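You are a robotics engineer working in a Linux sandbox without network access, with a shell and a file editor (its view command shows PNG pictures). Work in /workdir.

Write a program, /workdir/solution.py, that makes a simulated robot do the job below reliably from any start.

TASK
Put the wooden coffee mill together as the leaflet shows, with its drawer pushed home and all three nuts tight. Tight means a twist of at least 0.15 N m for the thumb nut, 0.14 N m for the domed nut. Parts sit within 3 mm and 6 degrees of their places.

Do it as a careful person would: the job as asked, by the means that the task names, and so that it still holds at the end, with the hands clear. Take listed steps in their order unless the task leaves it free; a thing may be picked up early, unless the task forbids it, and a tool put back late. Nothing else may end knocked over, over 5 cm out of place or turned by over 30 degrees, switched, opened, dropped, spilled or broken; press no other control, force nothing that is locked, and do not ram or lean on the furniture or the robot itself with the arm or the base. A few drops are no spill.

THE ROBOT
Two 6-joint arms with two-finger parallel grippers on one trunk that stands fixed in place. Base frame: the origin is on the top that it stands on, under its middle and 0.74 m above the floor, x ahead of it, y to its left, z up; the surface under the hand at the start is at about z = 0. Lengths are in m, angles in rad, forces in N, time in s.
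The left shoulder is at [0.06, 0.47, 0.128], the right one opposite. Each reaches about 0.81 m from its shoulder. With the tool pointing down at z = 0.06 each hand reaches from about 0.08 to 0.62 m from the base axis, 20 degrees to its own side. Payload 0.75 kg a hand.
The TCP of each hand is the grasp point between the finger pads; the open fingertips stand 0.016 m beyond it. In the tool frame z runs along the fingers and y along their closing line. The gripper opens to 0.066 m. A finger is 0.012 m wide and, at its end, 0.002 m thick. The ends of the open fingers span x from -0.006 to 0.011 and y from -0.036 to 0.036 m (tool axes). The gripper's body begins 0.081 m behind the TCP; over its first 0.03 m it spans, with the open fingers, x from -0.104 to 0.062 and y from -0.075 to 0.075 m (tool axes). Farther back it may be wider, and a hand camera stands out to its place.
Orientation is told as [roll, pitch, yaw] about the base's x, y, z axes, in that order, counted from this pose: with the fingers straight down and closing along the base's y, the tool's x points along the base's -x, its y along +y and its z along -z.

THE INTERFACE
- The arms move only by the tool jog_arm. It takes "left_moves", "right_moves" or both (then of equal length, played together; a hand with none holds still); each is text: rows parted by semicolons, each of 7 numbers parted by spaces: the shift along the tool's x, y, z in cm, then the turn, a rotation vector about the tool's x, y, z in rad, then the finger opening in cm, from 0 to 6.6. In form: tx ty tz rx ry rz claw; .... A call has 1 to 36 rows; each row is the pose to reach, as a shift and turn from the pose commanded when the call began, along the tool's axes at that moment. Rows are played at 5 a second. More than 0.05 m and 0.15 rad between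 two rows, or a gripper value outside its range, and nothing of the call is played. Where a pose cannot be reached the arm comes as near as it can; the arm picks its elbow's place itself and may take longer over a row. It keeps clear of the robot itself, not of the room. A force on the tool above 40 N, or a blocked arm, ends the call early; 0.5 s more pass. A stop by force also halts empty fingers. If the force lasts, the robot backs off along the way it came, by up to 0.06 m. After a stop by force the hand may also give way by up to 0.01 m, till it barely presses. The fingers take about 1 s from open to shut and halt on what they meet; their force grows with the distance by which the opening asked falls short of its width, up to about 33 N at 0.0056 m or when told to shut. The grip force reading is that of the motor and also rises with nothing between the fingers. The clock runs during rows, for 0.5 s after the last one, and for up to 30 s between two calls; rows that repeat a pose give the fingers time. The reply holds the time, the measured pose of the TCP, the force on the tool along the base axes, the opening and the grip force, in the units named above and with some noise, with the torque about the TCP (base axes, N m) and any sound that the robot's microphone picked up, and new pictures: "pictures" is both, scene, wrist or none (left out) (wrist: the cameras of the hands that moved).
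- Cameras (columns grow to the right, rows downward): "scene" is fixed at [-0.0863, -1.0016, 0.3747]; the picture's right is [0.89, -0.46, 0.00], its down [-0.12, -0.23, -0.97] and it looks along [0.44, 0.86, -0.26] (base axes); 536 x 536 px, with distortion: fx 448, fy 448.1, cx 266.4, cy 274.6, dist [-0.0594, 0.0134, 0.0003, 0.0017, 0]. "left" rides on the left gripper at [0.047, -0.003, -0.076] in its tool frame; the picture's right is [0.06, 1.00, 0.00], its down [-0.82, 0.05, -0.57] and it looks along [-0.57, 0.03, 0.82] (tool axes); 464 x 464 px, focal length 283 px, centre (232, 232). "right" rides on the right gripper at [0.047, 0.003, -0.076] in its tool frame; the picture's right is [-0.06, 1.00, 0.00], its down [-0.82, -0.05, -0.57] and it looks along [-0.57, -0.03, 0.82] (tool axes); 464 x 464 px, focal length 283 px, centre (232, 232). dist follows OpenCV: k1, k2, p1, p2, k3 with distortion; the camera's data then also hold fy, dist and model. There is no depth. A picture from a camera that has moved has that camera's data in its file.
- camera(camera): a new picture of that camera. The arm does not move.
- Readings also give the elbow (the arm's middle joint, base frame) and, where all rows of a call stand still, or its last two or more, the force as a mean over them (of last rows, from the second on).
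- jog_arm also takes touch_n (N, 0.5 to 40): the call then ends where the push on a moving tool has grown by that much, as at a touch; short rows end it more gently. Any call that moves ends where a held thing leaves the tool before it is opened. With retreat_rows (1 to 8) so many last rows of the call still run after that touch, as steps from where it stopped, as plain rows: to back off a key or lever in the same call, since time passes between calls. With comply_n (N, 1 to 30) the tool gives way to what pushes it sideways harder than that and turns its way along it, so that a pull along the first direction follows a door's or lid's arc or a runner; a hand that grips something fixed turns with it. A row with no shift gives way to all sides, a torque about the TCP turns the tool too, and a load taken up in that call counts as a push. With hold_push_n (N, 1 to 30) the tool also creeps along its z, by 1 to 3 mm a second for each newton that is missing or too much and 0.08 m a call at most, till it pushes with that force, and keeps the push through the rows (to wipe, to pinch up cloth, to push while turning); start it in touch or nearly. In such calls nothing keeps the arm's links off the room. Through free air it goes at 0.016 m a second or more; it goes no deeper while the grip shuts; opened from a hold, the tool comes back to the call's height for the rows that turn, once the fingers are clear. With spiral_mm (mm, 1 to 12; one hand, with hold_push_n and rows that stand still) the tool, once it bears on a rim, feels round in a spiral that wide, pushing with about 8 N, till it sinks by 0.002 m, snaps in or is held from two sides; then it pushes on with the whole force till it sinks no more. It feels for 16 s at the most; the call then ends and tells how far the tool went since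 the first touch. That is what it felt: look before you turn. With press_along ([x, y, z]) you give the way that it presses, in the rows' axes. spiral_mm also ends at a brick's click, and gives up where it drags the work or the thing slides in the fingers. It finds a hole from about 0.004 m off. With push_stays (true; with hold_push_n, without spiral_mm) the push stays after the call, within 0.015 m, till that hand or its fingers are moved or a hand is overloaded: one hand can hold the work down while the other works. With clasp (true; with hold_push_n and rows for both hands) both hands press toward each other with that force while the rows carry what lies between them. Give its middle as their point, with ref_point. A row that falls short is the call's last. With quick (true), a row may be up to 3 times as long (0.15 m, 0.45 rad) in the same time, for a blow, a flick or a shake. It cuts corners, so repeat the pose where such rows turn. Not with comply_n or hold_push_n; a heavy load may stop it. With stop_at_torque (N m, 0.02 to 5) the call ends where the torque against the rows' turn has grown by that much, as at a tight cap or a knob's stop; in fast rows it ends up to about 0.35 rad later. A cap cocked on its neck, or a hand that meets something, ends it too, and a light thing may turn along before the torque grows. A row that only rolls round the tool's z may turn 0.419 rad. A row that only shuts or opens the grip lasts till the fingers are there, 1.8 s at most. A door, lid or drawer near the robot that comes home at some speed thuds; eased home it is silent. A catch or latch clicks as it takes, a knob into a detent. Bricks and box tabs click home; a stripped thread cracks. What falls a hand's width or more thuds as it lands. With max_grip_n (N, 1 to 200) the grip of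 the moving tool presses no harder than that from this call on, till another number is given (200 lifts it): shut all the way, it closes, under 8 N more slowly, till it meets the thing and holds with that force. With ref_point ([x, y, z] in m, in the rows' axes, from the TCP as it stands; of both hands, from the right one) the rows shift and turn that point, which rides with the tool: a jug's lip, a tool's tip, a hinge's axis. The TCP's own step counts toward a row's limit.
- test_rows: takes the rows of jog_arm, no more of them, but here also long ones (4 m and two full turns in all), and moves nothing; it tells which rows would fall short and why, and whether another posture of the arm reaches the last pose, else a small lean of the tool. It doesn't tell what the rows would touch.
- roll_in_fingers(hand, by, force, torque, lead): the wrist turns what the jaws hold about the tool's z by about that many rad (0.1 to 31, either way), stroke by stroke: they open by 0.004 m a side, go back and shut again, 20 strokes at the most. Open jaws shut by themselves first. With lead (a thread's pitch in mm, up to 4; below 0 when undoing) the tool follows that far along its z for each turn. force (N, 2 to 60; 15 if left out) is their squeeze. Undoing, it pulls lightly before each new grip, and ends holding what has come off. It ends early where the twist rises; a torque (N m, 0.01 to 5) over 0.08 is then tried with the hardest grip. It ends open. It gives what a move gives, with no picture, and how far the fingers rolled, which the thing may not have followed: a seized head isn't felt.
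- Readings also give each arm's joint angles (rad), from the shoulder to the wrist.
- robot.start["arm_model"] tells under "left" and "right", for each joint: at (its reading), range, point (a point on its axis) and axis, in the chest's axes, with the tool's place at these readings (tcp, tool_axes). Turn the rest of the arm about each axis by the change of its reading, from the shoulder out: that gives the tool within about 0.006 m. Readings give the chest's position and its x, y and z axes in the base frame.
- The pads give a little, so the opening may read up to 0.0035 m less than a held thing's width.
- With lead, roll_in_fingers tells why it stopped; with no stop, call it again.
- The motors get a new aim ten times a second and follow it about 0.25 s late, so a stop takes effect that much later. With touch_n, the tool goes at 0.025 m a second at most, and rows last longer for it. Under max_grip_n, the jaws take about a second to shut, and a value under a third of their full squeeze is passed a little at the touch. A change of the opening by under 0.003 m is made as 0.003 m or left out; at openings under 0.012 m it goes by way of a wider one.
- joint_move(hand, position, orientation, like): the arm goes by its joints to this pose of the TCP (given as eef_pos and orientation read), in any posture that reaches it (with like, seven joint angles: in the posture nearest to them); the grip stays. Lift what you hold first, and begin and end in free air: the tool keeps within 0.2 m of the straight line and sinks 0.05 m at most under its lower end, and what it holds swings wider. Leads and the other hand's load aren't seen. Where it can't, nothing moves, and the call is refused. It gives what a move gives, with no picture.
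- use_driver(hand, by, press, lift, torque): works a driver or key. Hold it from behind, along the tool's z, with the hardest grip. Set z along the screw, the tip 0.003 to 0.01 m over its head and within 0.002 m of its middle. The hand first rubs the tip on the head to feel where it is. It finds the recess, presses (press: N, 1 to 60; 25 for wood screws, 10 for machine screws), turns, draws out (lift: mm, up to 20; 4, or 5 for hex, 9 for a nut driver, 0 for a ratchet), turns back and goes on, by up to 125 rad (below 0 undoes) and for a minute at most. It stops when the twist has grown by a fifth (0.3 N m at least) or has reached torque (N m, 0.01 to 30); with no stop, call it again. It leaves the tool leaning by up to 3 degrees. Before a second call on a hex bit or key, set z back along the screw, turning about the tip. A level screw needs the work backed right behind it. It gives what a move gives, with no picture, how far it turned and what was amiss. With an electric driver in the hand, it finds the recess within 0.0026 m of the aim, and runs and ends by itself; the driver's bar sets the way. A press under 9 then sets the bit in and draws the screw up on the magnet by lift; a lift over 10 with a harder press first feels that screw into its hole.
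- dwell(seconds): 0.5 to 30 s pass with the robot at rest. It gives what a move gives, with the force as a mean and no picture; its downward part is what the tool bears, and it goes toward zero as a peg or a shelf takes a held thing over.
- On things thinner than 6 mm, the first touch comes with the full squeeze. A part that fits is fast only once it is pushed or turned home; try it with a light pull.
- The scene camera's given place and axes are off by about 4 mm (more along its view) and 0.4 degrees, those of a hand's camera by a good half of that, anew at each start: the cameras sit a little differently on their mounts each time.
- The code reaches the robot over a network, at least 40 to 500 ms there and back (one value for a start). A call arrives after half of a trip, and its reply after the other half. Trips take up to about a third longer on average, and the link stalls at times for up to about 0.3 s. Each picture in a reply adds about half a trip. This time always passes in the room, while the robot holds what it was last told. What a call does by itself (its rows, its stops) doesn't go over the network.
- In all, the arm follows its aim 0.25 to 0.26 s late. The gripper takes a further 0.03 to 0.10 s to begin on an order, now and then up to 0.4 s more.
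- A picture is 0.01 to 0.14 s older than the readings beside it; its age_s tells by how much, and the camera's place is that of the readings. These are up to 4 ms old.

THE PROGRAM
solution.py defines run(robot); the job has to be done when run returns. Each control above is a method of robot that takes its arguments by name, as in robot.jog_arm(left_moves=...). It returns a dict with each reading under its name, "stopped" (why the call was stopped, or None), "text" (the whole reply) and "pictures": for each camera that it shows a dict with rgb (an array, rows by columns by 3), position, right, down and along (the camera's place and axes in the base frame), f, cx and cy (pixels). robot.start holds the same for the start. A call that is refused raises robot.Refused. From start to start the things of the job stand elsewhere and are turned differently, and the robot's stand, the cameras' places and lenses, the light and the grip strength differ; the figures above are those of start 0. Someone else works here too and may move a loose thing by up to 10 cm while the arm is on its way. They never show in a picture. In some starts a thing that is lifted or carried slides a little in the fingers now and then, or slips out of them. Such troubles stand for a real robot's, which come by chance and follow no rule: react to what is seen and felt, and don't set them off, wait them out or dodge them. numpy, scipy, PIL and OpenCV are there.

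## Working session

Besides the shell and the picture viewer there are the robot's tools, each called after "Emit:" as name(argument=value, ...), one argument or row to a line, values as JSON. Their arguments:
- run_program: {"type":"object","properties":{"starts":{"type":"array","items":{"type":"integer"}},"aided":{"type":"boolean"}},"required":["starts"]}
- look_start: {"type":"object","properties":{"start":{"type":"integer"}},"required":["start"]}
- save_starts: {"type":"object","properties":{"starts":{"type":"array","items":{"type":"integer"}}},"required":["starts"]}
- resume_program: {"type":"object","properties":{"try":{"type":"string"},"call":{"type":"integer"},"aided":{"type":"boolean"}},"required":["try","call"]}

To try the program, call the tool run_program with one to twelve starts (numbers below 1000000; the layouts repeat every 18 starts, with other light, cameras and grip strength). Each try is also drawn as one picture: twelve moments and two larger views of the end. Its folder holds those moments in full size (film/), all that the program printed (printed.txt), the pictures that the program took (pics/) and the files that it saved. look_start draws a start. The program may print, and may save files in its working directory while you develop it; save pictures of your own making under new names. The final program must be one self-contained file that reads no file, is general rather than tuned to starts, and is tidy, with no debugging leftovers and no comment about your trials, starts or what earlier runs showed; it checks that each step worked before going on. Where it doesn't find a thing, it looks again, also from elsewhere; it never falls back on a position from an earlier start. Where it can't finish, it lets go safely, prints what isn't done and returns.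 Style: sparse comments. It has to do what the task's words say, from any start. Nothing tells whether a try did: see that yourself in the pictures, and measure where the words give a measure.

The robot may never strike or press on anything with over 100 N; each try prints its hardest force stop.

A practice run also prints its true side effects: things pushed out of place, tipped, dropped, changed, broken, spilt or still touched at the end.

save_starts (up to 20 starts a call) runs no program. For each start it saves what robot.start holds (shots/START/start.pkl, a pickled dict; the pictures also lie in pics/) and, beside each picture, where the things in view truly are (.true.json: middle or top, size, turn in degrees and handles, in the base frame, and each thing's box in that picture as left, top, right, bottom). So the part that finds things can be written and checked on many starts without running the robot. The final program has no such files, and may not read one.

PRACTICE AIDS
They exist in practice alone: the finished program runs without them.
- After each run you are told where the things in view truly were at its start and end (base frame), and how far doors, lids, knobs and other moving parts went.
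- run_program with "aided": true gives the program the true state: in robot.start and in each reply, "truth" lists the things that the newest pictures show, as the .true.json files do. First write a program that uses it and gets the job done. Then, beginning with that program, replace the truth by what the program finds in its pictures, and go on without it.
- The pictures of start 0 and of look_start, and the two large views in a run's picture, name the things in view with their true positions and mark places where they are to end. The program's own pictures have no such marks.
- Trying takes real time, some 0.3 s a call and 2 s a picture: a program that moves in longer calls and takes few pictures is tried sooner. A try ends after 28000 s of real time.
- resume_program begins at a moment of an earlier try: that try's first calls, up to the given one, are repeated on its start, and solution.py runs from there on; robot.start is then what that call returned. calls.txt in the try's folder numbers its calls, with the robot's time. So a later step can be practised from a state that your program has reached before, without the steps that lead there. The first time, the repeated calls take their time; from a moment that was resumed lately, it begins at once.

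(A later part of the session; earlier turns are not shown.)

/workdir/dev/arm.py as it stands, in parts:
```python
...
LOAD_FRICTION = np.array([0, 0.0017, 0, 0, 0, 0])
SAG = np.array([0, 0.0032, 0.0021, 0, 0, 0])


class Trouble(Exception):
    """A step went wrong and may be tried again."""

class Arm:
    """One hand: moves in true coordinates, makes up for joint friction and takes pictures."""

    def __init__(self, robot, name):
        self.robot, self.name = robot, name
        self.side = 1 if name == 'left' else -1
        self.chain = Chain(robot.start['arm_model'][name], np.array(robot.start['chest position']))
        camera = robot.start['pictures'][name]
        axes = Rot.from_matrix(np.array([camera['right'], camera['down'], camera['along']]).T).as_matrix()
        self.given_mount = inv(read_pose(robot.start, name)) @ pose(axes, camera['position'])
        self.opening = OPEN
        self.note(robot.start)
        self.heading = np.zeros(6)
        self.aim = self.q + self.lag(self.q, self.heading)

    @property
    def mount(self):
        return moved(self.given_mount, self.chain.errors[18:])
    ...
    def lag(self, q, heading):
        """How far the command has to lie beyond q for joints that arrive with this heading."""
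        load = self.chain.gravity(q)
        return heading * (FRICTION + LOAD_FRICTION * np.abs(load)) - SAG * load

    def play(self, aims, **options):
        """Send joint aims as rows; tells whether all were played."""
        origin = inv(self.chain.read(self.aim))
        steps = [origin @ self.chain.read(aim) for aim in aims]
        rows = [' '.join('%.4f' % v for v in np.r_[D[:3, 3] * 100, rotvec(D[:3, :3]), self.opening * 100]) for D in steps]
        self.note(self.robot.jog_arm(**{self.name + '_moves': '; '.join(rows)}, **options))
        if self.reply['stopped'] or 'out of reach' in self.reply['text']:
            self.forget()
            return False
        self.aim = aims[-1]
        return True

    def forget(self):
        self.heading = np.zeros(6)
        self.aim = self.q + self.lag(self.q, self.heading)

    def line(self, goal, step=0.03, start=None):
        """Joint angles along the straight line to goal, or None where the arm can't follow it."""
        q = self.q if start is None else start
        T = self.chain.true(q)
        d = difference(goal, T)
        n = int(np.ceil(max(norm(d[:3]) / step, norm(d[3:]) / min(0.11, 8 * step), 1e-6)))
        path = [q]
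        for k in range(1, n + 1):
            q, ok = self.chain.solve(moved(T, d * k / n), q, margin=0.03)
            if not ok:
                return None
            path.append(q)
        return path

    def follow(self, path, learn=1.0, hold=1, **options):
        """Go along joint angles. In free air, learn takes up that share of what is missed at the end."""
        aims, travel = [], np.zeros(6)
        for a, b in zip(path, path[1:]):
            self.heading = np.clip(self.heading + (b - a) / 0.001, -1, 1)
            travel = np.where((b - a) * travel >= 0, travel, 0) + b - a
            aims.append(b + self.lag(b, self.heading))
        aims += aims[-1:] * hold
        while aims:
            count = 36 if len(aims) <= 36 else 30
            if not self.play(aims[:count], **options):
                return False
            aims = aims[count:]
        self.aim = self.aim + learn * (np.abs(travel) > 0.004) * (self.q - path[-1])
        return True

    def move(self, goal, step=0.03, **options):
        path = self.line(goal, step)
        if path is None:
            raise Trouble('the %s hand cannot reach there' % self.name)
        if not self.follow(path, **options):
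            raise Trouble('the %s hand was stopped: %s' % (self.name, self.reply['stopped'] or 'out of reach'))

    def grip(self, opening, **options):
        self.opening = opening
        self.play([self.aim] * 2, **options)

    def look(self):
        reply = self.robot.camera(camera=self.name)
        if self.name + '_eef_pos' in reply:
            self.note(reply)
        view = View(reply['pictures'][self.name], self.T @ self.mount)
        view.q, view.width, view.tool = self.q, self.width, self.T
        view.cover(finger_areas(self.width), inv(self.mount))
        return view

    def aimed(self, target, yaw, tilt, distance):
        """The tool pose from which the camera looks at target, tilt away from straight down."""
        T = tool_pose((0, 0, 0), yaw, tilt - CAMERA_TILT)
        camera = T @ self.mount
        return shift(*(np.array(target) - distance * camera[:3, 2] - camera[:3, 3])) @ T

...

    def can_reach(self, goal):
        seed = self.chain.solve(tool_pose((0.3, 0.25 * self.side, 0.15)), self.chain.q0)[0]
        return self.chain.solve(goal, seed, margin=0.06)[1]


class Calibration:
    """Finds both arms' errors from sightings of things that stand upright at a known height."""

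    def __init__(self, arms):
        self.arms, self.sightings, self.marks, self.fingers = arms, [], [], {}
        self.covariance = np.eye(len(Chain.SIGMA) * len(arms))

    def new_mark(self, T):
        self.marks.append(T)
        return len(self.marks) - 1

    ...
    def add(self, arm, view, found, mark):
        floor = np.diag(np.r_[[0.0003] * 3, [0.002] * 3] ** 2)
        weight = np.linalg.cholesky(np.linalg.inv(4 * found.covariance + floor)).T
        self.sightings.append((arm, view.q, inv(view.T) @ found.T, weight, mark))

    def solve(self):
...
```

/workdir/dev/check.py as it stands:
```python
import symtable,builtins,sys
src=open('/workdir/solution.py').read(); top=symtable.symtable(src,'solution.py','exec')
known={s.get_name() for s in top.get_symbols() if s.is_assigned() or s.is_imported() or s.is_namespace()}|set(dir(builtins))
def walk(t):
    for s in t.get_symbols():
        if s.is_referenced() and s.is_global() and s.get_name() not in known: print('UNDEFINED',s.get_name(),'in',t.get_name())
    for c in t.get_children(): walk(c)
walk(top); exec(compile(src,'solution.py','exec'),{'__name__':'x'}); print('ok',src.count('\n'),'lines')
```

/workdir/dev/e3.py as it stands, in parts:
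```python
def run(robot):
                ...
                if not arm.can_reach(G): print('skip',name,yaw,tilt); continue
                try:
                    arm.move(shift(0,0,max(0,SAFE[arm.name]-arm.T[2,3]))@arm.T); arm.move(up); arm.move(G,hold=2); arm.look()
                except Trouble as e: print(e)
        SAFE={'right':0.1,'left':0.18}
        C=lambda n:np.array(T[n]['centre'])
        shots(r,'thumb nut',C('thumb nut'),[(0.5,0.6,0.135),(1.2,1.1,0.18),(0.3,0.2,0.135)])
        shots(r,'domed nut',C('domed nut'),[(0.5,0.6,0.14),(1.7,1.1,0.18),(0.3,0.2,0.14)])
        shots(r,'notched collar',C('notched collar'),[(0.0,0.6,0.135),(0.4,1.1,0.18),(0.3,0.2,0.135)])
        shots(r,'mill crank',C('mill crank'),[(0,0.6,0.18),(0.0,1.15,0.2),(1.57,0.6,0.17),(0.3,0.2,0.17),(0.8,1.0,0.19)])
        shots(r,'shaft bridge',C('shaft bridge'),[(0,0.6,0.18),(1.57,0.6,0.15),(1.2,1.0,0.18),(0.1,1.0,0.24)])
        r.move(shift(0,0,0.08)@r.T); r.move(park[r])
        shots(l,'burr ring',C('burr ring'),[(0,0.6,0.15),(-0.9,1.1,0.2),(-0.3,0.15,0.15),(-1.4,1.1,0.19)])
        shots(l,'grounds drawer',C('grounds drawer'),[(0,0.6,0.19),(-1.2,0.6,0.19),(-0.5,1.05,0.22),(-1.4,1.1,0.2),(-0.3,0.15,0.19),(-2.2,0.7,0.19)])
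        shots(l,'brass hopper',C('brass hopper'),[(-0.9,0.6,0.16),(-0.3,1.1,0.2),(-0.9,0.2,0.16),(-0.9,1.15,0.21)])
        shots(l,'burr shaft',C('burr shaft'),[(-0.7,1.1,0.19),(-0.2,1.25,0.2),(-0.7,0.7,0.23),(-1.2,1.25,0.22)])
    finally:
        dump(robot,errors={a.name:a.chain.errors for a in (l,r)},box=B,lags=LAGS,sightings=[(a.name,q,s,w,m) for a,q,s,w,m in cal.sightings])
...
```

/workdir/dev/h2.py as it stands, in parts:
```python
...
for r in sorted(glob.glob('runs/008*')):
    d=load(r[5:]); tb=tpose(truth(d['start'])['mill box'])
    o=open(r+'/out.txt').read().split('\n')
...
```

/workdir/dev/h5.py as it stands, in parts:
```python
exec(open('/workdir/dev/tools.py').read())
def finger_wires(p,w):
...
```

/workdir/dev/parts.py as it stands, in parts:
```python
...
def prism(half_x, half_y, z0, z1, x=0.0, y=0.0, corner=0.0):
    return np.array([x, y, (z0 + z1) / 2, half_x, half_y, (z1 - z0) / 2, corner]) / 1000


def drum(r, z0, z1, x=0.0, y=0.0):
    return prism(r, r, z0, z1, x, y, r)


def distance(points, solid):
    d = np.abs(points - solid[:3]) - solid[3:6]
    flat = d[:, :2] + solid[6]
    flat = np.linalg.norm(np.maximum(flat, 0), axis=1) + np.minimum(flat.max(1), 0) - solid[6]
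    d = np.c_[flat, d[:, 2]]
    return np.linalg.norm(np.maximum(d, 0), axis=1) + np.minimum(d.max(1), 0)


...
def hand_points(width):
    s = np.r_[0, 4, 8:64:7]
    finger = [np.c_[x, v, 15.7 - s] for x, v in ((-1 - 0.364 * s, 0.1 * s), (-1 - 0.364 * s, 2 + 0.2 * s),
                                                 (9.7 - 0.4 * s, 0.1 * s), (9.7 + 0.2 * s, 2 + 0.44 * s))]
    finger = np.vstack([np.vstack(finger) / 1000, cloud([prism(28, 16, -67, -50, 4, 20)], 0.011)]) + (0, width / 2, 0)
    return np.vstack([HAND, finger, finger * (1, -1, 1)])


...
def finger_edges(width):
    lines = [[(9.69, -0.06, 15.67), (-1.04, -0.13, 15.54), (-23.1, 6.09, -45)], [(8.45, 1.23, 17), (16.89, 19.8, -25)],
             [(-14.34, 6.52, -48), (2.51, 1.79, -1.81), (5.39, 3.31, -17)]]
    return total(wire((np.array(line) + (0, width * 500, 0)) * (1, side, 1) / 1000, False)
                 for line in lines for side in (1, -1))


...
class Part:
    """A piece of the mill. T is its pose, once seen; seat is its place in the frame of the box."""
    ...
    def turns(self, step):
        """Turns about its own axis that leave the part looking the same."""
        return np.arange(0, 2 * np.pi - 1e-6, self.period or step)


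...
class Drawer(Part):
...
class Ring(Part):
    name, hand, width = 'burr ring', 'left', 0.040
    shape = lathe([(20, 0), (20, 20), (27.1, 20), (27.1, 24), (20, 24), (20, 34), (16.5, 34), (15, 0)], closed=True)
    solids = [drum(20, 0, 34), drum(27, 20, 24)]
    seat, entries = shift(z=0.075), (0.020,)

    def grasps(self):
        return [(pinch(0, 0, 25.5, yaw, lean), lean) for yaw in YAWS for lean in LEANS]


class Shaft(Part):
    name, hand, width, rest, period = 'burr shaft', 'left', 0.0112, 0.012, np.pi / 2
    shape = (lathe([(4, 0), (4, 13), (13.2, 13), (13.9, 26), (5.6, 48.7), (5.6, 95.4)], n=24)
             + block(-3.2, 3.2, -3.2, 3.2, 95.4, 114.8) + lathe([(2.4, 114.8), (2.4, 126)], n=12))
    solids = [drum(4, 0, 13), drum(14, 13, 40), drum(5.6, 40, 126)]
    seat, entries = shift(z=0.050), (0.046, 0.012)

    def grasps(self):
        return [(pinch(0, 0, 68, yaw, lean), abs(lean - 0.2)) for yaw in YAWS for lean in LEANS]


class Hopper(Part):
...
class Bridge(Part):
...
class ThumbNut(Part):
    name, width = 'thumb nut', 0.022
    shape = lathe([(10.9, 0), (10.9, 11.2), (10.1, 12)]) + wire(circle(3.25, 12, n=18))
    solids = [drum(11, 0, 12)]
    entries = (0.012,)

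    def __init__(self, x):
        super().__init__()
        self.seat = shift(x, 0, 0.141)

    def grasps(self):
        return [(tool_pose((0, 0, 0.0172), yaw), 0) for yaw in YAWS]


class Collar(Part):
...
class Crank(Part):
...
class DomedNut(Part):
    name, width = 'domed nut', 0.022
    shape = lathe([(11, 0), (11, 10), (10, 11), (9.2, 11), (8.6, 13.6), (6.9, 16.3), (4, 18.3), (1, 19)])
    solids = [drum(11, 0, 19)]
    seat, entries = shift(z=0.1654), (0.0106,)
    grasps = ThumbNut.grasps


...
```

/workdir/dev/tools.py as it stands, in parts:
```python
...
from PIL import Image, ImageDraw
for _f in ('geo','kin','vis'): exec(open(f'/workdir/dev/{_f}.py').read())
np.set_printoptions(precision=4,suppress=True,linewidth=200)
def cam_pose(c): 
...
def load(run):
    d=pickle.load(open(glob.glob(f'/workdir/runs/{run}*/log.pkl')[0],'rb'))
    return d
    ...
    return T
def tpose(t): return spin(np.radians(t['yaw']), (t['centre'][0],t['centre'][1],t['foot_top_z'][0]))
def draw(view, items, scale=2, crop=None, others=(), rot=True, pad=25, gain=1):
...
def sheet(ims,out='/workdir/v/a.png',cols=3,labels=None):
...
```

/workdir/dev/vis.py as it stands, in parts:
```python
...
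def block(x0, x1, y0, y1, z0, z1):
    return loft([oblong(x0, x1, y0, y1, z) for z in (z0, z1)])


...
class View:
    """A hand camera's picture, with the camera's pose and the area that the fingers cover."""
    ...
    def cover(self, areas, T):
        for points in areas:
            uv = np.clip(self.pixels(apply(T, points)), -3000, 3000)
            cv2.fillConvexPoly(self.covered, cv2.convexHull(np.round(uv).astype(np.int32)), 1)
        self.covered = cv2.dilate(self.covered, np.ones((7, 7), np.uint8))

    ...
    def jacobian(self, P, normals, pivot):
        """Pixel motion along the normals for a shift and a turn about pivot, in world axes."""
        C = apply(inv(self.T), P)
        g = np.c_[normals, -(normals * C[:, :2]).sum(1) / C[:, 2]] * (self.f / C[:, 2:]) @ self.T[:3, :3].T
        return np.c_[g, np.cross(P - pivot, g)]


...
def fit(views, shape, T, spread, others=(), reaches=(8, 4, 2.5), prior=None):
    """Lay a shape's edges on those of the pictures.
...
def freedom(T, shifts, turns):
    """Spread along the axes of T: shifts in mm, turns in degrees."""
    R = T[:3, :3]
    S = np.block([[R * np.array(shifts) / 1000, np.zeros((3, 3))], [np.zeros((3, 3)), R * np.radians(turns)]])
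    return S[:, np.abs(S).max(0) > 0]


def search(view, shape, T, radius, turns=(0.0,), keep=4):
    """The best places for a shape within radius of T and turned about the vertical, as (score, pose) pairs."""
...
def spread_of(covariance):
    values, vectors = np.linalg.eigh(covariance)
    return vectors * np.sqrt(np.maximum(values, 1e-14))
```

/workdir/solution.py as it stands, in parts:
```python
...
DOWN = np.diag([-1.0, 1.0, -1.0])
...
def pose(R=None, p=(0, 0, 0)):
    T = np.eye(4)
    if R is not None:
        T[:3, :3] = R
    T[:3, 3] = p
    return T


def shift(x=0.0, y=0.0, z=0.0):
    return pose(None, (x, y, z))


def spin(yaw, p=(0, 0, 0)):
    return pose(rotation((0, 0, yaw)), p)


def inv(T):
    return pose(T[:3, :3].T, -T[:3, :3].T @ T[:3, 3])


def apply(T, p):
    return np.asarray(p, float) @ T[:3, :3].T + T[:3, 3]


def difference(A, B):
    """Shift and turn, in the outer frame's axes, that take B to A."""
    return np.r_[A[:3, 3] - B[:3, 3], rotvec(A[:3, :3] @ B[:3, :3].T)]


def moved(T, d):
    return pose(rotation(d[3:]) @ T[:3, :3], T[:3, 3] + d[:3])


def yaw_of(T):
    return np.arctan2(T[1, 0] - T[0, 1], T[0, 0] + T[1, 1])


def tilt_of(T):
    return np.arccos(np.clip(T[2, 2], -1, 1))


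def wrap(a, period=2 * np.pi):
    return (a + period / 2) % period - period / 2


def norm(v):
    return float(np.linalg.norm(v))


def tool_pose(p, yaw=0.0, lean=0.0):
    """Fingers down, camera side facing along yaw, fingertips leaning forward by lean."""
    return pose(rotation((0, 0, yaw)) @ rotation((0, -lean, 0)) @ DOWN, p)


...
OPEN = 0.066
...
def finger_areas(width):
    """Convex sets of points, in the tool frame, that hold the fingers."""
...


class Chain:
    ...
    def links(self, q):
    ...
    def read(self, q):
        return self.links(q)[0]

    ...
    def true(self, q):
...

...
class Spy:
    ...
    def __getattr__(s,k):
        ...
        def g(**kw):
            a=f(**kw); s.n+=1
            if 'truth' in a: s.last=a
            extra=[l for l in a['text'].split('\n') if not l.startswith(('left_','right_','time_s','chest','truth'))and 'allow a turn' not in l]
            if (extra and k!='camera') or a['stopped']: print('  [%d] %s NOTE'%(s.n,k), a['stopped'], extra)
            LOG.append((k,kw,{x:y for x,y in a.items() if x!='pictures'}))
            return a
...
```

```bash
cd /workdir/dev; cp arm.py arm_v2.py; python3 - <<'E'
s=open('arm.py').read()
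a=s.index("    def line(self"); b=s.index("    def follow(self")
s=s[:a]+'''    def reach(self, goal, near=None):
        """Joint angles that put the tool at goal with the elbow still bent, or None."""
        wrist = apply(goal, (0, 0, -0.2)) - self.chain.shoulder
        if norm(wrist) > STRETCH + 0.03:
            return None
        if near is None:
            bearing = np.arctan2(wrist[1], wrist[0])
            near = np.array([bearing, 0.2, 1.4, 0, 1.55, wrap(bearing - yaw_of(goal @ pose(DOWN)))])
        q, ok = self.chain.solve(goal, near, margin=0.06)
        return q if ok and norm(self.chain.links(q)[2][4] - self.chain.shoulder) < STRETCH else None

    def line(self, goal, step=0.03, start=None):
        """Joint angles along the straight line to goal."""
        q = self.q if start is None else start
        T = self.chain.true(q)
        d = difference(goal, T)
        n = int(np.ceil(max(norm(d[:3]) / step, norm(d[3:]) / min(0.11, 8 * step), 1e-6)))
        path = [q]
        for k in range(1, n + 1):
            q, ok = self.chain.solve(moved(T, d * k / n), q, margin=0.03)
            if not ok:
                raise Trouble('the %s hand cannot reach there' % self.name)
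            path.append(q)
        return path

    def sweep(self, a, b, step=0.03):
        """Joint angles evenly between a and b, near enough for one row each."""
        poses = [self.chain.read(q) for q in np.linspace(a, b, 7)]
        d = np.array([difference(A, B) for A, B in zip(poses, poses[1:])])
        rows = 6 * max(np.linalg.norm(d[:, :3], axis=1).max() / step, np.linalg.norm(d[:, 3:], axis=1).max() / 0.11)
        return list(np.linspace(a, b, int(rows) + 2))

'''+s[b:]
a=s.index("    def follow(self"); b=s.index("    def grip(self")
s=s[:a]+'''    def follow(self, path, learn=1.0, hold=1, **options):
        """Go along joint angles. In free air, learn takes up that share of what is missed at the end."""
        aims, travel = [], np.zeros(6)
        for a, b in zip(path, path[1:]):
            self.heading = np.clip(self.heading + (b - a) / 0.001, -1, 1)
            travel = np.where((b - a) * travel >= 0, travel, 0) + b - a
            aims.append(b + self.lag(b, self.heading))
        aims += aims[-1:] * hold
        while aims:
            count = 36 if len(aims) <= 36 else 30
            if not self.play(aims[:count], **options):
                raise Trouble('the %s hand was stopped: %s' % (self.name, self.reply['stopped'] or 'out of reach'))
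            aims = aims[count:]
        self.goal = path[-1]
        self.aim = self.aim + learn * (np.abs(travel) > 0.004) * (self.q - self.goal)

    def move(self, goal, step=0.03, **options):
        self.follow(self.line(goal, step), **options)

    def go_on(self, goal, step=0.001, learn=0.0, **options):
        """Slowly on to goal from where the last move was meant to end."""
        self.follow(self.line(goal, step, self.goal), learn, **options)

    def settle(self, goal, tolerance=0.0004, tries=4):
        """Come down on goal slowly and with every joint running, as a joint at rest sticks."""
        q = self.line(goal)[-1]
        run_up = self.line(shift(z=0.008) @ goal, start=q)[-1] - q
        J = self.chain.jacobian(q, goal[:3, 3])[:3]
        for j in np.nonzero(np.abs(run_up) < RUN_UP)[0]:
            sign = np.sign(run_up[j]) if abs(run_up[j]) > 0.004 else -1 if J[:2, j] @ (J @ run_up)[:2] > 0 else 1
            run_up[j] = sign * RUN_UP[j]
        for _ in range(tries):
            self.follow(self.sweep(self.q, q + run_up, 0.015) + [q + run_up * s for s in EASE], learn=0.7)
            miss = difference(self.T, goal)
            if norm(miss[:2]) < tolerance:
                break
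        return miss

'''+s[b:]
a=s.index("    def can_reach(self"); b=s.index("class Calibration")
s=s[:a].rstrip()+"\n\n\n"+s[b:]
s=s.replace("SAG = np.array([0, 0.0032, 0.0021, 0, 0, 0])\n","SAG = np.array([0, 0.0032, 0.0021, 0, 0, 0])\nRUN_UP = np.array([0.012, 0.012, 0.012, 0.02, 0.015, 0.02])\nEASE = (1, 0.78, 0.58, 0.41, 0.27, 0.16, 0.07, 0)\nSTRETCH = 0.597\n")
s=s.replace("""        self.heading = np.zeros(6)
        self.aim = self.q + self.lag(self.q, self.heading)

    @property
    def mount""","""        self.forget()
        self.load = None

    @property
    def mount""")
s=s.replace("""    def forget(self):
        self.heading = np.zeros(6)
""","""    def forget(self):
        self.heading, self.goal = np.zeros(6), self.q
""")
open('arm.py','w').write(s)
E
cat > job.py <<'E'


FIXED = [drum(48, 0, 45), drum(35, 45, 105), drum(22, 105, 160, -15), drum(22, 160, 220, -45), drum(22, 220, 300, -85),
         prism(150, 260, 0, 60, 625, -390), prism(150, 260, 60, 130, 650, -390), prism(150, 260, 130, 270, 685, -390)]
UNSEEN = {'left': prism(140, 160, 0, 138, 320, 270), 'right': prism(140, 160, 0, 60, 320, -330)}
FLOOR = 0.024
MARGIN = 0.015
BOX_VIEWS = ((0, 0.85, 0.3), (0.7, 0.65, 0.26), (1.4, 0.6, 0.24), (0, 0.45, 0.22), (-0.7, 0.65, 0.24),
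             (-1.3, 0.6, 0.23), (-0.8, 1.1, 0.25), (0, 1.2, 0.27), (0.6, 1.1, 0.26), (0, 0.7, 0.2))


def upright(T, z):
    return spin(yaw_of(T), (T[0, 3], T[1, 3], z))


class Cell:
    """The two arms, what stands where, and clear ways between."""

    def __init__(self, robot):
        self.robot = robot
        self.arms = {name: Arm(robot, name) for name in ('left', 'right')}
        self.calibration = Calibration(list(self.arms.values()))
        self.box = Box()
        self.steps = [Drawer(), Ring(), Shaft(), Hopper(), Bridge(), ThumbNut(0.05), ThumbNut(-0.05), Collar(), Crank(), DomedNut()]
        self.unseen = dict(UNSEEN)

    def standing(self, skip=()):
        held = [arm.load[0] for arm in self.arms.values() if arm.load]
        return [p for p in [self.box] + self.steps if p.T is not None and p not in held and p not in skip]

    def room(self, points, skip=()):
        """Least distance from points to anything that stands about."""
        centre = (points.min(0) + points.max(0)) / 2
        radius = norm(points.max(0) - centre)
        least = 0.04
        things = [(np.eye(4), FIXED + list(self.unseen.values()))] + [(inv(p.T), p.solids) for p in self.standing(skip)]
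        for T, solids in things:
            near = [s for s in solids if distance(apply(T, [centre]), s)[0] < radius + least]
            if near:
                local = apply(T, points)
                least = min(least, *(distance(local, s).min() for s in near))
        return least

    def clear(self, arm, q):
        points = hand_points(arm.opening if not arm.load else arm.width)
        if arm.load:
            points = np.vstack([points, apply(arm.load[1], arm.load[0].points)])
        points = apply(arm.chain.true(q), points)
        return min(self.room(points), points[:, 2].min() - FLOOR) > MARGIN

    def route(self, arm, goal):
        """Joint angles up, across and down to goal, no higher than needed."""
        def rise(way):
            T = shift(z=0.015) @ arm.chain.true(way[-1])
            inward = np.r_[(arm.chain.shoulder - T[:3, 3])[:2], 0]
            for back in (0, 0.015, 0.03, 0.05):
                q = arm.reach(shift(*inward * back) @ T, way[-1])
                if q is not None and T[2, 3] < 0.45:
                    return way.append(q)
            raise Trouble('the %s hand finds no clear way' % arm.name)

        end = arm.reach(goal)
        if end is None:
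            raise Trouble('the %s hand cannot reach there' % arm.name)
        ways = [arm.q], [end]
        for way in ways:
            while not self.clear(arm, way[-1]):
                rise(way)
        while True:
            across = arm.sweep(ways[0][-1], ways[1][-1])
            if all(self.clear(arm, q) for q in across[1:-1]):
                return ways[0][:-1] + across + ways[1][-2::-1]
            rise(min(ways, key=lambda way: arm.chain.true(way[-1])[2, 3]))

    def travel(self, arm, goal, **options):
        arm.follow(self.route(arm, goal), **options)

    def park(self, arm):
        self.travel(arm, tool_pose((0.3, 0.3 * arm.side, 0.25), -0.5 * arm.side))

    def look_from(self, arm, goal):
        self.travel(arm, goal, hold=2)
        return arm.look()

    def around(self, T, skip=()):
        """Shapes near T that may hide a part of it."""
        things = [(p.shape, p.T) for p in self.standing(skip) if norm(p.T[:2, 3] - T[:2, 3]) < 0.16]
        return things + [(arm.load[0].shape, arm.T @ arm.load[1]) for arm in self.arms.values()
                         if arm.load and arm.load[0] not in skip]

    def calibrate(self):
        """Learn each arm's errors from views of the box and of its own fingers."""
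        cal, mark, B = self.calibration, None, spin(-np.pi / 2, (0.245, -0.04, 0))
        self.park(self.arms['left'])
        for arm in (self.arms['right'], self.arms['left']):
            for turn, tilt, away in BOX_VIEWS:
                centre = B[:3, 3] + (0, 0, 0.1)
                goal = arm.aimed(centre, arm.bearing(centre) - arm.side * turn, tilt, away)
                if arm.reach(goal) is None or not self.clear(arm, arm.reach(goal)):
                    continue
                view = self.look_from(arm, goal)
                doubt = cal.doubt(arm, view.q, B[:3, 3])
                if mark is None:
                    places = search(view, Box.shape, B, 0.13, np.radians(np.arange(-60, 61, 7.5)), keep=5)
                    spread = spread_of(doubt + np.diag([0.003, 0.003, 0, 0, 0, 0.06]) ** 2)
                else:
                    radius = 3 * np.sqrt(doubt[0, 0] + doubt[1, 1]) + 0.005
                    places = search(view, Box.shape, B, min(radius, 0.07), (-0.1, 0, 0.1) if radius > 0.03 else (0,), keep=3)
                    spread = spread_of(4 * doubt + np.diag([0.003, 0.003, 0.003, 0.02, 0.02, 0.03]) ** 2)
                found = max((fit([view], Box.shape, T, spread, reaches=(8, 6, 4, 2.5)) for _, T in places), key=lambda f: f.score)
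                found = fit([view], Box.shape, found.T, freedom(found.T, (10, 10, 10), (5, 5, 5)), reaches=(3, 2.5))
                if found.score < 0.5:
                    continue
                if mark is None:
                    mark = cal.new_mark(upright(found.T, 0))
                cal.add(arm, view, found, mark)
                cal.solve()
                B = self.box.T = cal.marks[mark]
                note('cal', arm.name, turn, tilt, '%.2f %.1f' % (found.score, cal.misfit[-1]))
            self.sight_fingers(arm)
            B = self.box.T = cal.marks[mark]
            self.park(arm)

    def sight_fingers(self, arm):
        self.travel(arm, tool_pose((0.3, 0.3 * arm.side, 0.22), -0.5 * arm.side, -0.2))
        offsets, weights = [], []
        for opening in (0.025, OPEN):
            arm.grip(opening)
            view = arm.look()
            view.T, view.covered = np.eye(4), np.zeros_like(view.covered)
            T = inv(arm.mount)
            found = fit([view], finger_edges(arm.width), T, about(freedom(T, (1.5, 1.2, 1.8), (0.2, 0.2, 0.2)), T, np.zeros(3)),
                        reaches=(10, 6, 4, 2.5))
            change = np.block([[-np.eye(3), -np.cross(found.T[:3, 3], np.eye(3)).T], [np.zeros((3, 3)), -np.eye(3)]])
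            change = np.kron(np.eye(2), arm.mount[:3, :3]) @ change
            covariance = 4 * change @ found.covariance @ change.T + np.diag([0.0002] * 3 + [0.002] * 3) ** 2
            note('fingers', arm.name, '%.2f' % found.score, (difference(inv(found.T), arm.mount) * 1000).round(1), (np.sqrt(np.diag(covariance)) * 1000).round(1))
            if found.score > 0.55:
                offsets.append(difference(inv(found.T), arm.given_mount))
                weights.append(np.linalg.inv(covariance))
        if offsets:
            weight = sum(weights)
            offset = np.linalg.solve(weight, sum(w @ o for w, o in zip(weights, offsets)))
            self.calibration.fingers[arm.name] = offset, np.linalg.cholesky(weight).T
            self.calibration.solve()
            note('mount', (arm.chain.errors[18:] * 1000).round(1), (offset * 1000).round(1))


class Job(Cell):
    """The steps of the leaflet."""

    def plan(self, arm, part, seats):
        """The grasp and the seat that suit the arm and leave it room at both ends."""
        def strain(T):
            return abs(wrap(yaw_of(T @ pose(DOWN)) - arm.bearing(T[:3, 3]))) ** 2

        known = {}

        def room(T, opening, lift):
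            key = (T.round(4) + 0.0).tobytes()
            if key not in known:
                q = arm.reach(shift(z=lift) @ T)
                fits = q is not None and arm.reach(T, q) is not None
                known[key] = self.room(apply(T, hand_points(opening)), [part]) if fits else -1
            return known[key]

        options = [(2 * cost + 0.15 * strain(part.T @ G) + 0.5 * strain(self.box.T @ seat @ G), G, seat)
                   for G, cost in part.grasps() for seat in seats]
        best = None
        for cost, G, seat in sorted(options, key=lambda o: o[0]):
            if best and cost > best[0]:
                break
            spare = room(self.box.T @ seat @ G, part.width + 0.008, part.entries[0] + 0.025)
            if spare > 0:
                spare = min(spare, room(part.T @ G, min(part.width + 0.016, OPEN), 0.04))
                cost += 300 * max(0, 0.004 - spare)
                if spare > 0 and (not best or cost < best[0]):
                    best = cost, G, seat
        if not best:
            raise Trouble('there is no way to take the %s to its place' % part.name)
        note('plan', part.name, 'cost %.2f' % best[0], 'yaw', np.degrees([yaw_of(part.T @ best[1] @ pose(DOWN)), yaw_of(self.box.T @ best[2] @ best[1] @ pose(DOWN))]).round(), 'lean', np.degrees(tilt_of(best[1] @ pose(DOWN))).round())
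        return best[1:]

    def refind(self, view, part, radius=0.008, turns=(0,)):
        places = search(view, part.shape, part.T, radius, turns, keep=2)
        others = self.around(part.T, [part])
        turn = 6 if part.period else 0
        return max((fit([view], part.shape, T, freedom(T, (3, 3, 1.5), (0.5, 0.5, turn)), others, (5, 3, 2.5)) for _, T in places),
                   key=lambda f: f.score)

    def pick(self, arm, part, G):
        arm.grip(OPEN)
        view = self.look_from(arm, shift(z=0.04) @ part.T @ G)
        found = self.refind(view, part)
        note('refind', '%.2f' % found.score, (difference(found.T, part.T) * 1000).round(1), show=(view, [(part.shape, found.T)]))
        if found.score < 0.4:
            raise Trouble('the %s is not where it was' % part.name)
        part.T = found.T
        goal = part.T @ G
        arm.opening = min(part.width + 0.016, OPEN)
        miss = arm.settle(shift(z=0.016) @ goal, 0.0006)
        note('hover', (miss * 1000).round(1))
        arm.go_on(shift(z=0.005) @ goal, 0.0015, learn=0.7)
        note('low', (difference(arm.T, goal) * 1000).round(1))
        arm.go_on(goal)
        for _ in range(3):
            high = arm.T[2, 3] - goal[2, 3]
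            note('down', (difference(arm.T, goal) * 1000).round(1))
            if high < 0.0007:
                break
            arm.go_on(shift(z=-min(high, 0.0015)) @ arm.chain.true(arm.goal))
        arm.grip(0)
        note('closed', (difference(arm.T, goal) * 1000).round(1), 'width', arm.width, arm.reply[arm.name + '_gripper_force'])
        grip = inv(arm.T) @ part.T
        grip[1, 3] = inv(G)[1, 3]
        arm.load = part, grip
        arm.move(shift(z=0.03) @ arm.T, 0.006)
        self.sight_load(arm, arm.look())

    def sight_load(self, arm, view):
        part, grip = arm.load
        T = view.tool @ grip
        spread = about(freedom(view.tool, (1.5, 0.7, 1), (1.5, 4, 3)), T, apply(view.tool, (0.002, 0, 0.011)))
        found = fit([view], part.shape, T, spread, reaches=(10, 6, 4, 2.5))
        arm.load = part, inv(view.tool) @ found.T
        note('load', '%.2f' % found.score, found.count, (difference(arm.load[1], grip) * 1000).round(1), (np.sqrt(np.diag(found.covariance)) * 1000).round(2), show=(view, [(part.shape, found.T)]))

    def sight_box(self, view):
        B = self.box.T
        found = fit([view], Box.shape, B, freedom(B, (3, 3, 1), (0.3, 0.3, 2)), self.around(B, [self.box]), (10, 6, 4, 2.5))
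        note('box', '%.2f' % found.score, found.count, (difference(found.T, B) * 1000).round(1), (np.sqrt(np.diag(found.covariance)) * 1000).round(2), show=(view, [(Box.shape, found.T)] + self.around(B, [self.box])))
        return found.T

    def place(self, arm, part, seat):
        view = self.look_from(arm, shift(z=part.entries[0] + 0.025) @ self.box.T @ seat @ inv(arm.load[1]))
        self.sight_load(arm, view)
        B = self.sight_box(view)
        goal = B @ seat @ inv(arm.load[1])
        height = part.entries[0] + 0.004
        miss = arm.settle(shift(z=height) @ goal)
        note('hover', (miss * 1000).round(1))
        view = arm.look()
        self.sight_box(view)
        while height > -0.003:
            height = max(height - 0.005, -0.003)
            arm.go_on(shift(z=height) @ goal)
            miss = difference(arm.T, shift(z=height) @ goal)
            note('height %.1f' % (height * 1000), (miss * 1000).round(1), np.round(arm.reply[arm.name + '_ft_force'], 1))
            if miss[2] > 0.005:
                break
        self.sight_load(arm, arm.look())
        return B

    def release(self, arm):
        part, grip = arm.load
        part.T, arm.load = arm.T @ grip, None
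        arm.grip(part.width + 0.008)
        arm.move(shift(z=0.02) @ arm.T, 0.005)
E
cat >> vis.py <<'E'


def about(spread, T, pivot):
    """A spread whose turns go about pivot, told about the origin of T."""
    return np.vstack([spread[:3] + np.cross(spread[3:].T, T[:3, 3] - pivot).T, spread[3:]])
E
cat > dbg.py <<'E'
import pickle, time, base64, zlib, traceback
from PIL import Image
np.set_printoptions(precision=4,suppress=True,linewidth=200)
import builtins
def print(*a,**k):
    with open('out.txt','a') as f: builtins.print(*a,**k,file=f)
LOG=[]; VIEWS=[]; TAG=['']; SHOWN=[]; SPY=[]
def note(*a,show=None):
    if show:
        v,items=show; SHOWN.append((v.i,[(next((c.__name__ for c in Part.__subclasses__() if c.shape is s),None),T) for s,T in items],v.T,a[0]))
        a=a+('<%d v%d>'%(len(SHOWN)-1,v.i),)
    print('[%d]'%SPY[0].n,*a)
class Spy:
    def __init__(s, robot, n=0): s._r=robot; s.start=robot.start; s.Refused=robot.Refused; s.n=n; s.last=robot.start; SPY.append(s)
    def __getattr__(s,k):
        f=getattr(s._r,k)
        def g(**kw):
            a=f(**kw); s.n+=1
            if 'truth' in a: s.last=a
            extra=[l for l in a['text'].split('\n') if not l.startswith(('left_','right_','time_s','chest','truth'))and 'allow a turn' not in l]
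            if (extra and k!='camera') or a['stopped']: print('  [%d] %s NOTE'%(s.n,k), a['stopped'], extra)
            LOG.append((k,kw,{x:y for x,y in a.items() if x!='pictures'}))
            return a
        return g
def truth(reply):
    T={}
    for t in reply.get('truth') or []: T[t['name'] if t['name'] not in T else t['name']+'2']=t
    return T
def tpose(t): return spin(np.radians(t['yaw']), (t['centre'][0],t['centre'][1],t['foot_top_z'][0]))
NAMES={'drawer':'grounds drawer','burr ring':'burr ring','burr shaft':'burr shaft','hopper':'brass hopper','bridge':'shaft bridge','thumb nut':'thumb nut','collar':'notched collar','crank':'mill crank','domed nut':'domed nut','box':'mill box'}
def tell(*names):
    T=truth(SPY[0].last); b=T.get('mill box')
    for n,t in T.items():
        if any(x in n for x in names):
            rel=(apply(inv(tpose(b)),t['centre'])*1000).round(1) if b else None
            print('   TRUTH',n,t['centre'],'yaw',t['yaw'],'tilt',t['tilt'],t['foot_top_z'],'in box',rel,t['yaw']-b['yaw'] if b else '',{k:v for k,v in t.items() if k not in ('name','centre','yaw','tilt','foot_top_z','size','box')} or '')
_look=Arm.look
def look(self,*a,**k):
    v=_look(self,*a,**k); v.i=len(VIEWS)
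    VIEWS.append(dict(n=self.name,tag=TAG[0],call=self.robot.n,rgb=v.rgb,f=v.f,q=v.q,width=v.width,T=v.T,tool=v.tool,mount=self.mount,truth=self.robot.last.get('truth'),load=self.load and (type(self.load[0]).__name__,self.load[1])))
    return v
Arm.look=look
STATES={}
def plain(o): return {k:v for k,v in vars(o).items() if isinstance(v,(np.ndarray,float,int,bool,str,type(None),np.floating)) and k!='points'}
def snapshot(job,name):
    parts=[job.box]+job.steps
    s=dict(call=SPY[0].n,job=plain(job),unseen=dict(job.unseen),parts=[plain(p) for p in parts],cov=job.calibration.covariance,
           start={k:SPY[0].start[k] for k in ('arm_model','chest position')},
           arms={n:(plain(a),a.chain.errors,a.load and (parts.index(a.load[0]),a.load[1])) for n,a in job.arms.items()})
    STATES[name]=pickle.dumps(s); print('== STATE',name,'call',SPY[0].n,'t',SPY[0].last.get('time_s'))
def begin(robot):
    if 'RESUME' not in globals(): return Job(Spy(robot))
    s=pickle.loads(zlib.decompress(base64.b64decode(RESUME))); spy=Spy(robot,s['call'])
    spy.start=dict(robot.start,**s['start']); cam=dict(right=(1,0,0),down=(0,1,0),along=(0,0,1),position=(0,0,0)); spy.start['pictures']=dict(left=cam,right=cam)
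    job=Job(spy); parts=[job.box]+job.steps; vars(job).update(s['job']); job.unseen=s['unseen']; job.calibration.covariance=s['cov']
    for p,d in zip(parts,s['parts']): vars(p).update(d)
    for n,(d,e,l) in s['arms'].items():
        a=job.arms[n]; vars(a).update(d); a.chain.errors=e; a.load=l and (parts[l[0]],l[1])
    return job
def dump(**more): pickle.dump(dict(start=SPY[0].start,log=LOG,views=VIEWS,shown=SHOWN,states=STATES,**more), open('log.pkl','wb'))
def run(robot):
    job=begin(robot)
    try: main(job,SPY[0])
    except Exception: print(traceback.format_exc())
    finally: dump(box=job.box.T)
E
cat > tools2.py <<'E'
import pickle, glob, json, sys
from PIL import Image
for _f in ('geo','vis','parts','kin','arm','job'): exec(open(f'/workdir/dev/{_f}.py').read())
_t=open('/workdir/dev/tools.py').read(); exec(_t[_t.index('np.set_print'):])
def load(run): return pickle.load(open(sorted(glob.glob(f'/workdir/runs/{run}*/log.pkl'))[-1],'rb'))
def mk(d,i):
    r=d['views'][i]; v=View(dict(rgb=r['rgb'],f=r['f'],cx=232,cy=232),r['T']); v.cover(finger_areas(r['width']),inv(r['mount'])); v.i=i
    v.tool,v.q,v.width=r['tool'],r['q'],r['width']; return v
def note(*a,**k): print(*a)
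E
cat > /workdir/s <<'E'
#!/usr/bin/env python3
# s RUN [scale] items: N = shown overlay (cropped), fN = shown overlay (full), vN = plain view
exec(open('/workdir/dev/tools2.py').read())
d=load(sys.argv[1]); ims=[]; scale=1; cols=4; gain=1
labels=[]
for a in sys.argv[2:]:
    if a[0]=='x': scale=int(a[1:]); continue
    if a[0]=='c': cols=int(a[1:]); continue
    if a[0]=='g': gain=float(a[1:]); continue
    labels.append(a)
    if a[0]=='v':
        a=a[1:].split(':'); im=np.clip(d['views'][int(a[0])]['rgb'][::-1,::-1]*float(gain),0,255).astype(np.uint8)
        if len(a)>1: x0,y0,x1,y1=map(int,a[1].split(',')); im=im[y0:y1,x0:x1]
        ims.append(cv2.resize(im,None,fx=scale,fy=scale,interpolation=cv2.INTER_CUBIC)); continue
    i,items,T,tag=d['shown'][int(a.lstrip('f'))]; v=mk(d,i); v.T=T
    ims.append(draw(v,[(globals()[n].shape,X) for n,X in items],scale,None if a[0]=='f' else 'auto',gain=gain,pad=15))
sheet(ims,cols=cols,labels=labels)
E
chmod +x /workdir/s
cat > /workdir/b <<'E'
#!/bin/bash
# b MAIN [RUN STATE]
cd /workdir; for f in geo vis parts kin arm job dbg $1; do cat dev/$f.py; done > solution.py
if [ -n "$2" ]; then python3 - "$2" "$3" <<'P'
import pickle,glob,sys,base64,zlib
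f=sorted(glob.glob(f'/workdir/runs/{sys.argv[1]}*/log.pkl'))[-1]; s=pickle.load(open(f,'rb'))['states'][sys.argv[2]]
open('/workdir/solution.py','a').write('RESUME=%r\n'%base64.b64encode(zlib.compress(s)).decode()); print(f,'call',pickle.loads(s)['call'])
P
fi
python3 dev/check.py
E
cat > m1.py <<'E'
def from_truth(job,seen):
    G=job.box.T@inv(tpose(seen['mill box'])); n=0
    for p in job.steps:
        name=NAMES[p.name]
        if p.name=='thumb nut': name+=('','2')[n]; n+=1
        p.T=G@tpose(seen[name])
        if p.name=='crank': p.T=p.T@shift(-0.0435)
    job.unseen={}
def main(job,robot):
    job.calibrate(); seen=truth(robot.start); TAG[0]='survey'
    for arm in job.arms.values():
        for c,yaw,tilt in (((0.32,0.25 if arm.side>0 else -0.33,0.01),0,0.35),((0.32,0.25 if arm.side>0 else -0.33,0.01),-0.9*arm.side,0.6)):
            job.look_from(arm,arm.aimed(c,yaw,tilt,0.32)); seen.update(truth(robot.last))
        job.park(arm)
    from_truth(job,seen); snapshot(job,'cal')
    for part in job.steps[1:4]:
        TAG[0]=part.name; arm=job.arms[part.hand]
        G,seat=job.plan(arm,part,[part.seat@spin(a) for a in part.turns(np.radians(15))])
        job.pick(arm,part,G); tell(NAMES[part.name]); snapshot(job,'hold '+part.name)
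        job.place(arm,part,seat); tell(NAMES[part.name],'mill box'); job.release(arm)
        c=job.box.T[:3,3]+(0,0,0.12); job.look_from(arm,arm.aimed(c,arm.bearing(c),0.9,0.22)); tell('burr','hopper','mill box'); snapshot(job,part.name)
E
cd /workdir; ./b m1
```

```text
UNDEFINED RESUME in begin
ok 1178 lines
```

Emit:
run_program(
  starts=[4],
  aided=true,
)

```text
start 4: the program ran to its end; ended at 141 s after 73 calls; force stops 0; side effects: none; picture: runs/010_start4/film.png
truly, at the start (base frame, m): mill box middle [0.227, -0.04, 0.077], turned -83.0 degrees; grounds drawer middle [0.275, 0.27, 0.031], turned -85.0 degrees; burr ring middle [0.389, 0.296, 0.027], turned -85.0 degrees; burr shaft middle [0.383, 0.195, 0.075], turned -85.0 degrees; brass hopper middle [0.259, 0.133, 0.027], turned -85.0 degrees; shaft bridge middle [0.415, -0.33, 0.026], turned -90.0 degrees; notched collar middle [0.295, -0.42, 0.015], turned -90.0 degrees; mill crank middle [0.337, -0.324, 0.04], turned -90.0 degrees; domed nut middle [0.235, -0.37, 0.02], turned -90.0 degrees; thumb nut middle [0.245, -0.25, 0.016], turned -90.0 degrees; thumb nut middle [0.245, -0.31, 0.016], turned -90.0 degrees; mill fittings board middle [0.325, -0.33, 0.011], turned -90.0 degrees; mill parts board middle [0.322, 0.209, 0.012], turned -85.0 degrees; box mill leaflet middle [0.581, -0.419, 0.133], turned -92.0 degrees
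truly, at the end (base frame, m): mill box middle [0.227, -0.04, 0.077], turned -83.0 degrees; grounds drawer middle [0.275, 0.27, 0.031], turned -85.0 degrees; burr ring middle [0.229, -0.04, 0.092], turned -127.0 degrees; burr shaft middle [0.383, 0.195, 0.075], turned -85.0 degrees; brass hopper middle [0.259, 0.133, 0.027], turned -85.0 degrees; shaft bridge middle [0.415, -0.33, 0.026], turned -90.0 degrees; notched collar middle [0.295, -0.42, 0.015], turned -90.0 degrees; mill crank middle [0.337, -0.324, 0.04], turned -90.0 degrees; domed nut middle [0.235, -0.37, 0.02], turned -90.0 degrees; thumb nut middle [0.245, -0.25, 0.016], turned -90.0 degrees; thumb nut middle [0.245, -0.31, 0.016], turned -90.0 degrees; mill fittings board middle [0.325, -0.33, 0.011], turned -90.0 degrees; mill parts board middle [0.322, 0.209, 0.012], turned -85.0 degrees; box mill leaflet middle [0.581, -0.419, 0.133], turned -92.0 degrees
```

```bash
cd /workdir; cat runs/010*/out.txt | cut -c1-220
```

```text
[3] cal right 0 0.85 0.64 0.1
[5] cal right 0.7 0.65 0.69 0.6
[7] cal right 1.4 0.6 0.64 0.9
[9] cal right 0 0.45 0.69 2.0
[11] cal right -0.7 0.65 0.75 1.2
[13] cal right -1.3 0.6 0.70 0.9
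[15] cal right -0.8 1.1 0.69 0.7
[17] cal right 0 1.2 0.65 1.1
[19] cal right 0.6 1.1 0.70 1.1
[21] cal right 0 0.7 0.69 2.3
[24] fingers right 0.93 [-0.5  0.4  0.8  2.5 -0.2 -0.2] [0.3 0.4 0.6 3.2 4.5 4.4]
[26] fingers right 0.90 [-0.1  0.5 -0.1  2.7 -0.4  0.3] [0.3 0.4 0.4 3.4 3.9 3.2]
[26] mount [ 0.7 -0.6 -0.8  4.9  1.7  0.1] [ 0.7 -0.5 -0.8  6.5  1.   0.6]
[29] cal left 0 0.85 0.85 0.1
[31] cal left 0 0.45 0.81 0.3
[33] cal left -0.7 0.65 0.81 0.4
[35] cal left 0 0.7 0.81 0.5
[38] fingers left 0.95 [-0.5 -0.2  0.2 -0.4 -0.2 -1. ] [0.3 0.4 0.6 3.3 4.5 4.3]
[40] fingers left 0.96 [-0.5 -0.2 -0.  -0.4 -0.4 -1.6] [0.3 0.4 0.4 3.3 3.8 3.1]
[40] mount [-0.9  1.1 -0.  -1.2  0.2 -1.3] [-0.9  1.   0.  -1.4 -0.5 -1.7]
== STATE cal call 51 t 96.6
[51] plan burr ring cost 0.00 yaw [-25. -68.] lean 0.0
[54] refind 0.85 [-3.7  1.   0.5 -0.3  3.8 -0. ] <0 v22>
[55] hover [ 0.   0.5 -0.4 -6.4  1.6  2.4]
[56] low [-0.7 -0.   4.4  2.2  0.5  1.5]
[57] down [ 0.1 -0.3  0.4  0.3 -3.   2.2]
[58] closed [-0.3 -0.1 -0.8  6.3 -1.6  3. ] width 0.0391 32.4
[60] load 0.80 414 [ 0.2  0.1 -0.1 -6.7 -8.3  9.7] [ 0.1   0.09  0.12  3.36  3.04 18.76] <1 v23>
   TRUTH burr ring [0.385, 0.297, 0.054] yaw -84.0 tilt 1 [0.037, 0.071] in box [-315.2  197.9   54. ] -1.0 
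== STATE hold burr ring call 60 t None
[62] load 0.80 410 [ 0.1  0.  -0.2 -1.1  1.8  2.7] [ 0.1   0.1   0.12  3.01  3.5  19.12] <2 v24>
[62] box 0.88 389 [ 0.3 -0.  -0.5  0.1 -1.8  1.7] [0.11 0.13 0.09 1.2  0.98 0.83] <3 v24>
[64] hover [ 0.3 -0.1 -0.9 -0.7 -1.8 -4.3]
[65] box 0.88 412 [ 0.   0.3 -0.3  1.1 -2.2  1.6] [0.09 0.1  0.07 0.86 0.72 0.65] <4 v25>
[66] height 19.0 [ 0.6 -0.8  3.1 -5.4 -3.6 -2.5] [  7.1 -20.6   3. ]
[67] height 14.0 [ 0.4  0.1  4.6 -8.9 -3.  -4.9] [  6.8 -21.2   5.1]
[68] height 9.0 [ 0.4 -0.   5.8 -8.9 -3.  -5.2] [  6.2 -18.7   3. ]
[69] load 0.76 410 [-0.   0.   0.  -1.7  0.4  1.8] [ 0.1   0.11  0.12  3.17  3.56 19.5 ] <5 v26>
   TRUTH mill box [0.227, -0.04, 0.077] yaw -83.0 tilt 0 [0.0, 0.153] in box [ 0.  0. 77.] 0.0 
   TRUTH burr ring [0.229, -0.04, 0.106] yaw -127.0 tilt 1 [0.089, 0.124] in box [  0.2   2.  106. ] -44.0 
   TRUTH mill box [0.227, -0.04, 0.077] yaw -83.0 tilt 0 [0.0, 0.153] in box [ 0.  0. 77.] 0.0 
   TRUTH burr ring [0.229, -0.04, 0.092] yaw -127.0 tilt 0 [0.075, 0.109] in box [ 0.2  2.  92. ] -44.0 
   TRUTH burr shaft [0.383, 0.195, 0.075] yaw -85.0 tilt 0 [0.012, 0.138] in box [-214.2  183.5   75. ] -2.0 
   TRUTH brass hopper [0.259, 0.133, 0.027] yaw -85.0 tilt 0 [0.01, 0.043] in box [-167.8   52.8   27. ] -2.0 
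== STATE burr ring call 73 t None
Traceback (most recent call last):
  File "solution.py", line 1155, in run
    try: main(job,SPY[0])
         ~~~~^^^^^^^^^^^^
  File "solution.py", line 1175, in main
    G,seat=job.plan(arm,part,[part.seat@spin(a) for a in part.turns(np.radians(15))])
           ~~~~~~~~^^^^^^^^^^^^^^^^^^^^^^^^^^^^^^^^^^^^^^^^^^^^^^^^^^^^^^^^^^^^^^^^^^
  File "solution.py", line 1014, in plan
    raise Trouble('there is no way to take the %s to its place' % part.name)
<run_path>.Trouble: there is no way to take the burr shaft to its place
```

```bash
cd /workdir; export OMP_NUM_THREADS=1; ./s 010 f0 f1 f3 f4
```

```text
(no output)
```

View /workdir/v/a.png

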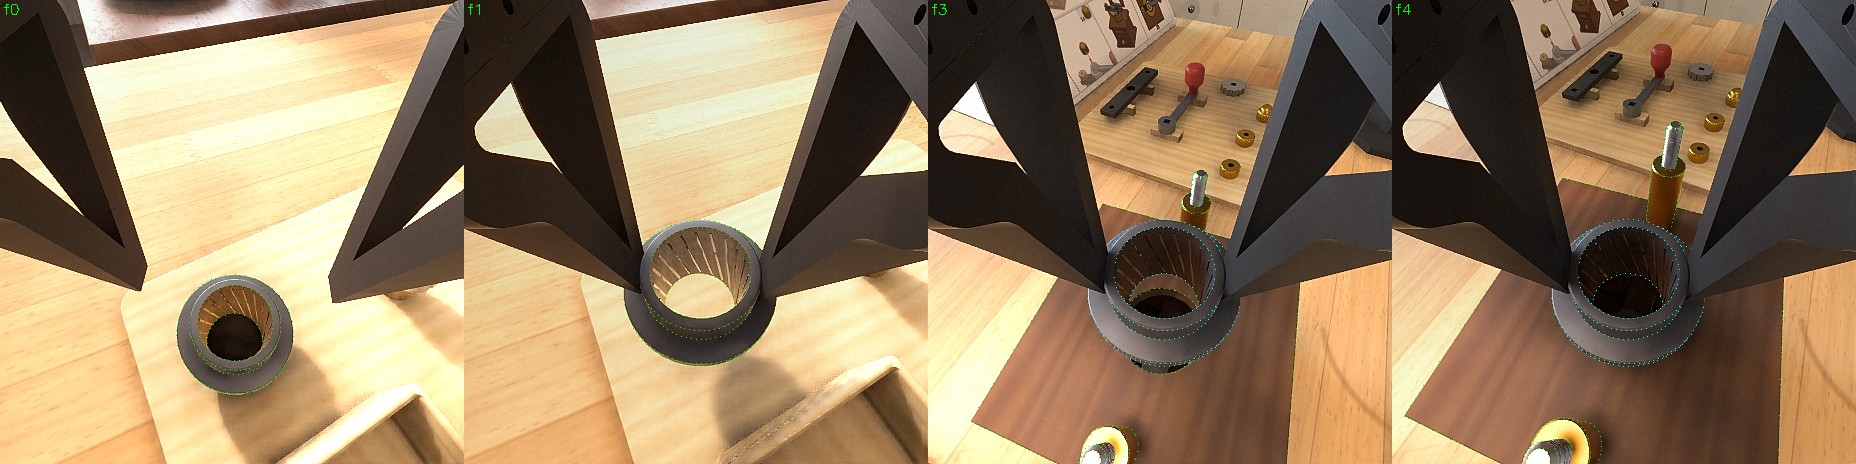

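```bash
cd /workdir; python3 - <<'E'
s=open('dev/job.py').read()
a=s.index("        while height > -0.003:"); b=s.index("        self.sight_load(arm, arm.look())\n        return B")
s=s[:a]+'''        self.sink(arm, goal, height)
'''+s[b:]
s=s.replace('''    def place(self, arm''','''    def sink(self, arm, goal, height, beyond=0.003):
        """Lower the tool from height over goal until it is held up; tells how high it then is."""
        while True:
            before = arm.T[2, 3]
            height -= 0.005
            arm.go_on(shift(z=height) @ goal)
            reached = arm.T[2, 3] - goal[2, 3]
            note('height %.1f reached %.1f' % (height * 1000, reached * 1000), (difference(arm.T, goal) * 1000).round(1)[[0, 1, 3, 4, 5]], np.round(arm.reply[arm.name + '_ft_force'], 1))
            if reached < -beyond or reached - height > 0.008 and before - arm.T[2, 3] < 0.001 or reached - height > 0.016:
                return reached

    def place(self, arm''')
s=s.replace("(1.5, 4, 3)), T,","(1.5, 4, 3 if part.period else 0)), T,")
open('dev/job.py','w').write(s)
s=open('dev/m1.py').read()
a=s.index("def main"); b=s.index("    for part in job.steps[1:4]")
s=s[:a]+"def first(job,robot):\n"+s[a:b].split('\n',1)[1]+"def main(job,robot):\n    if job.box.T is None: first(job,robot)\n"+s[b:].replace("        TAG[0]=part.name;","        if part.mounted: continue\n        TAG[0]=part.name;").replace("job.release(arm)","job.release(arm); part.mounted=True")
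open('dev/m1.py','w').write(s)
E
sed -i 's/^known=/known={"RESUME"}|/' dev/check.py; ./b m1 010 cal
```

```text
/workdir/runs/010_start4/log.pkl call 51
ok 1187 lines
```

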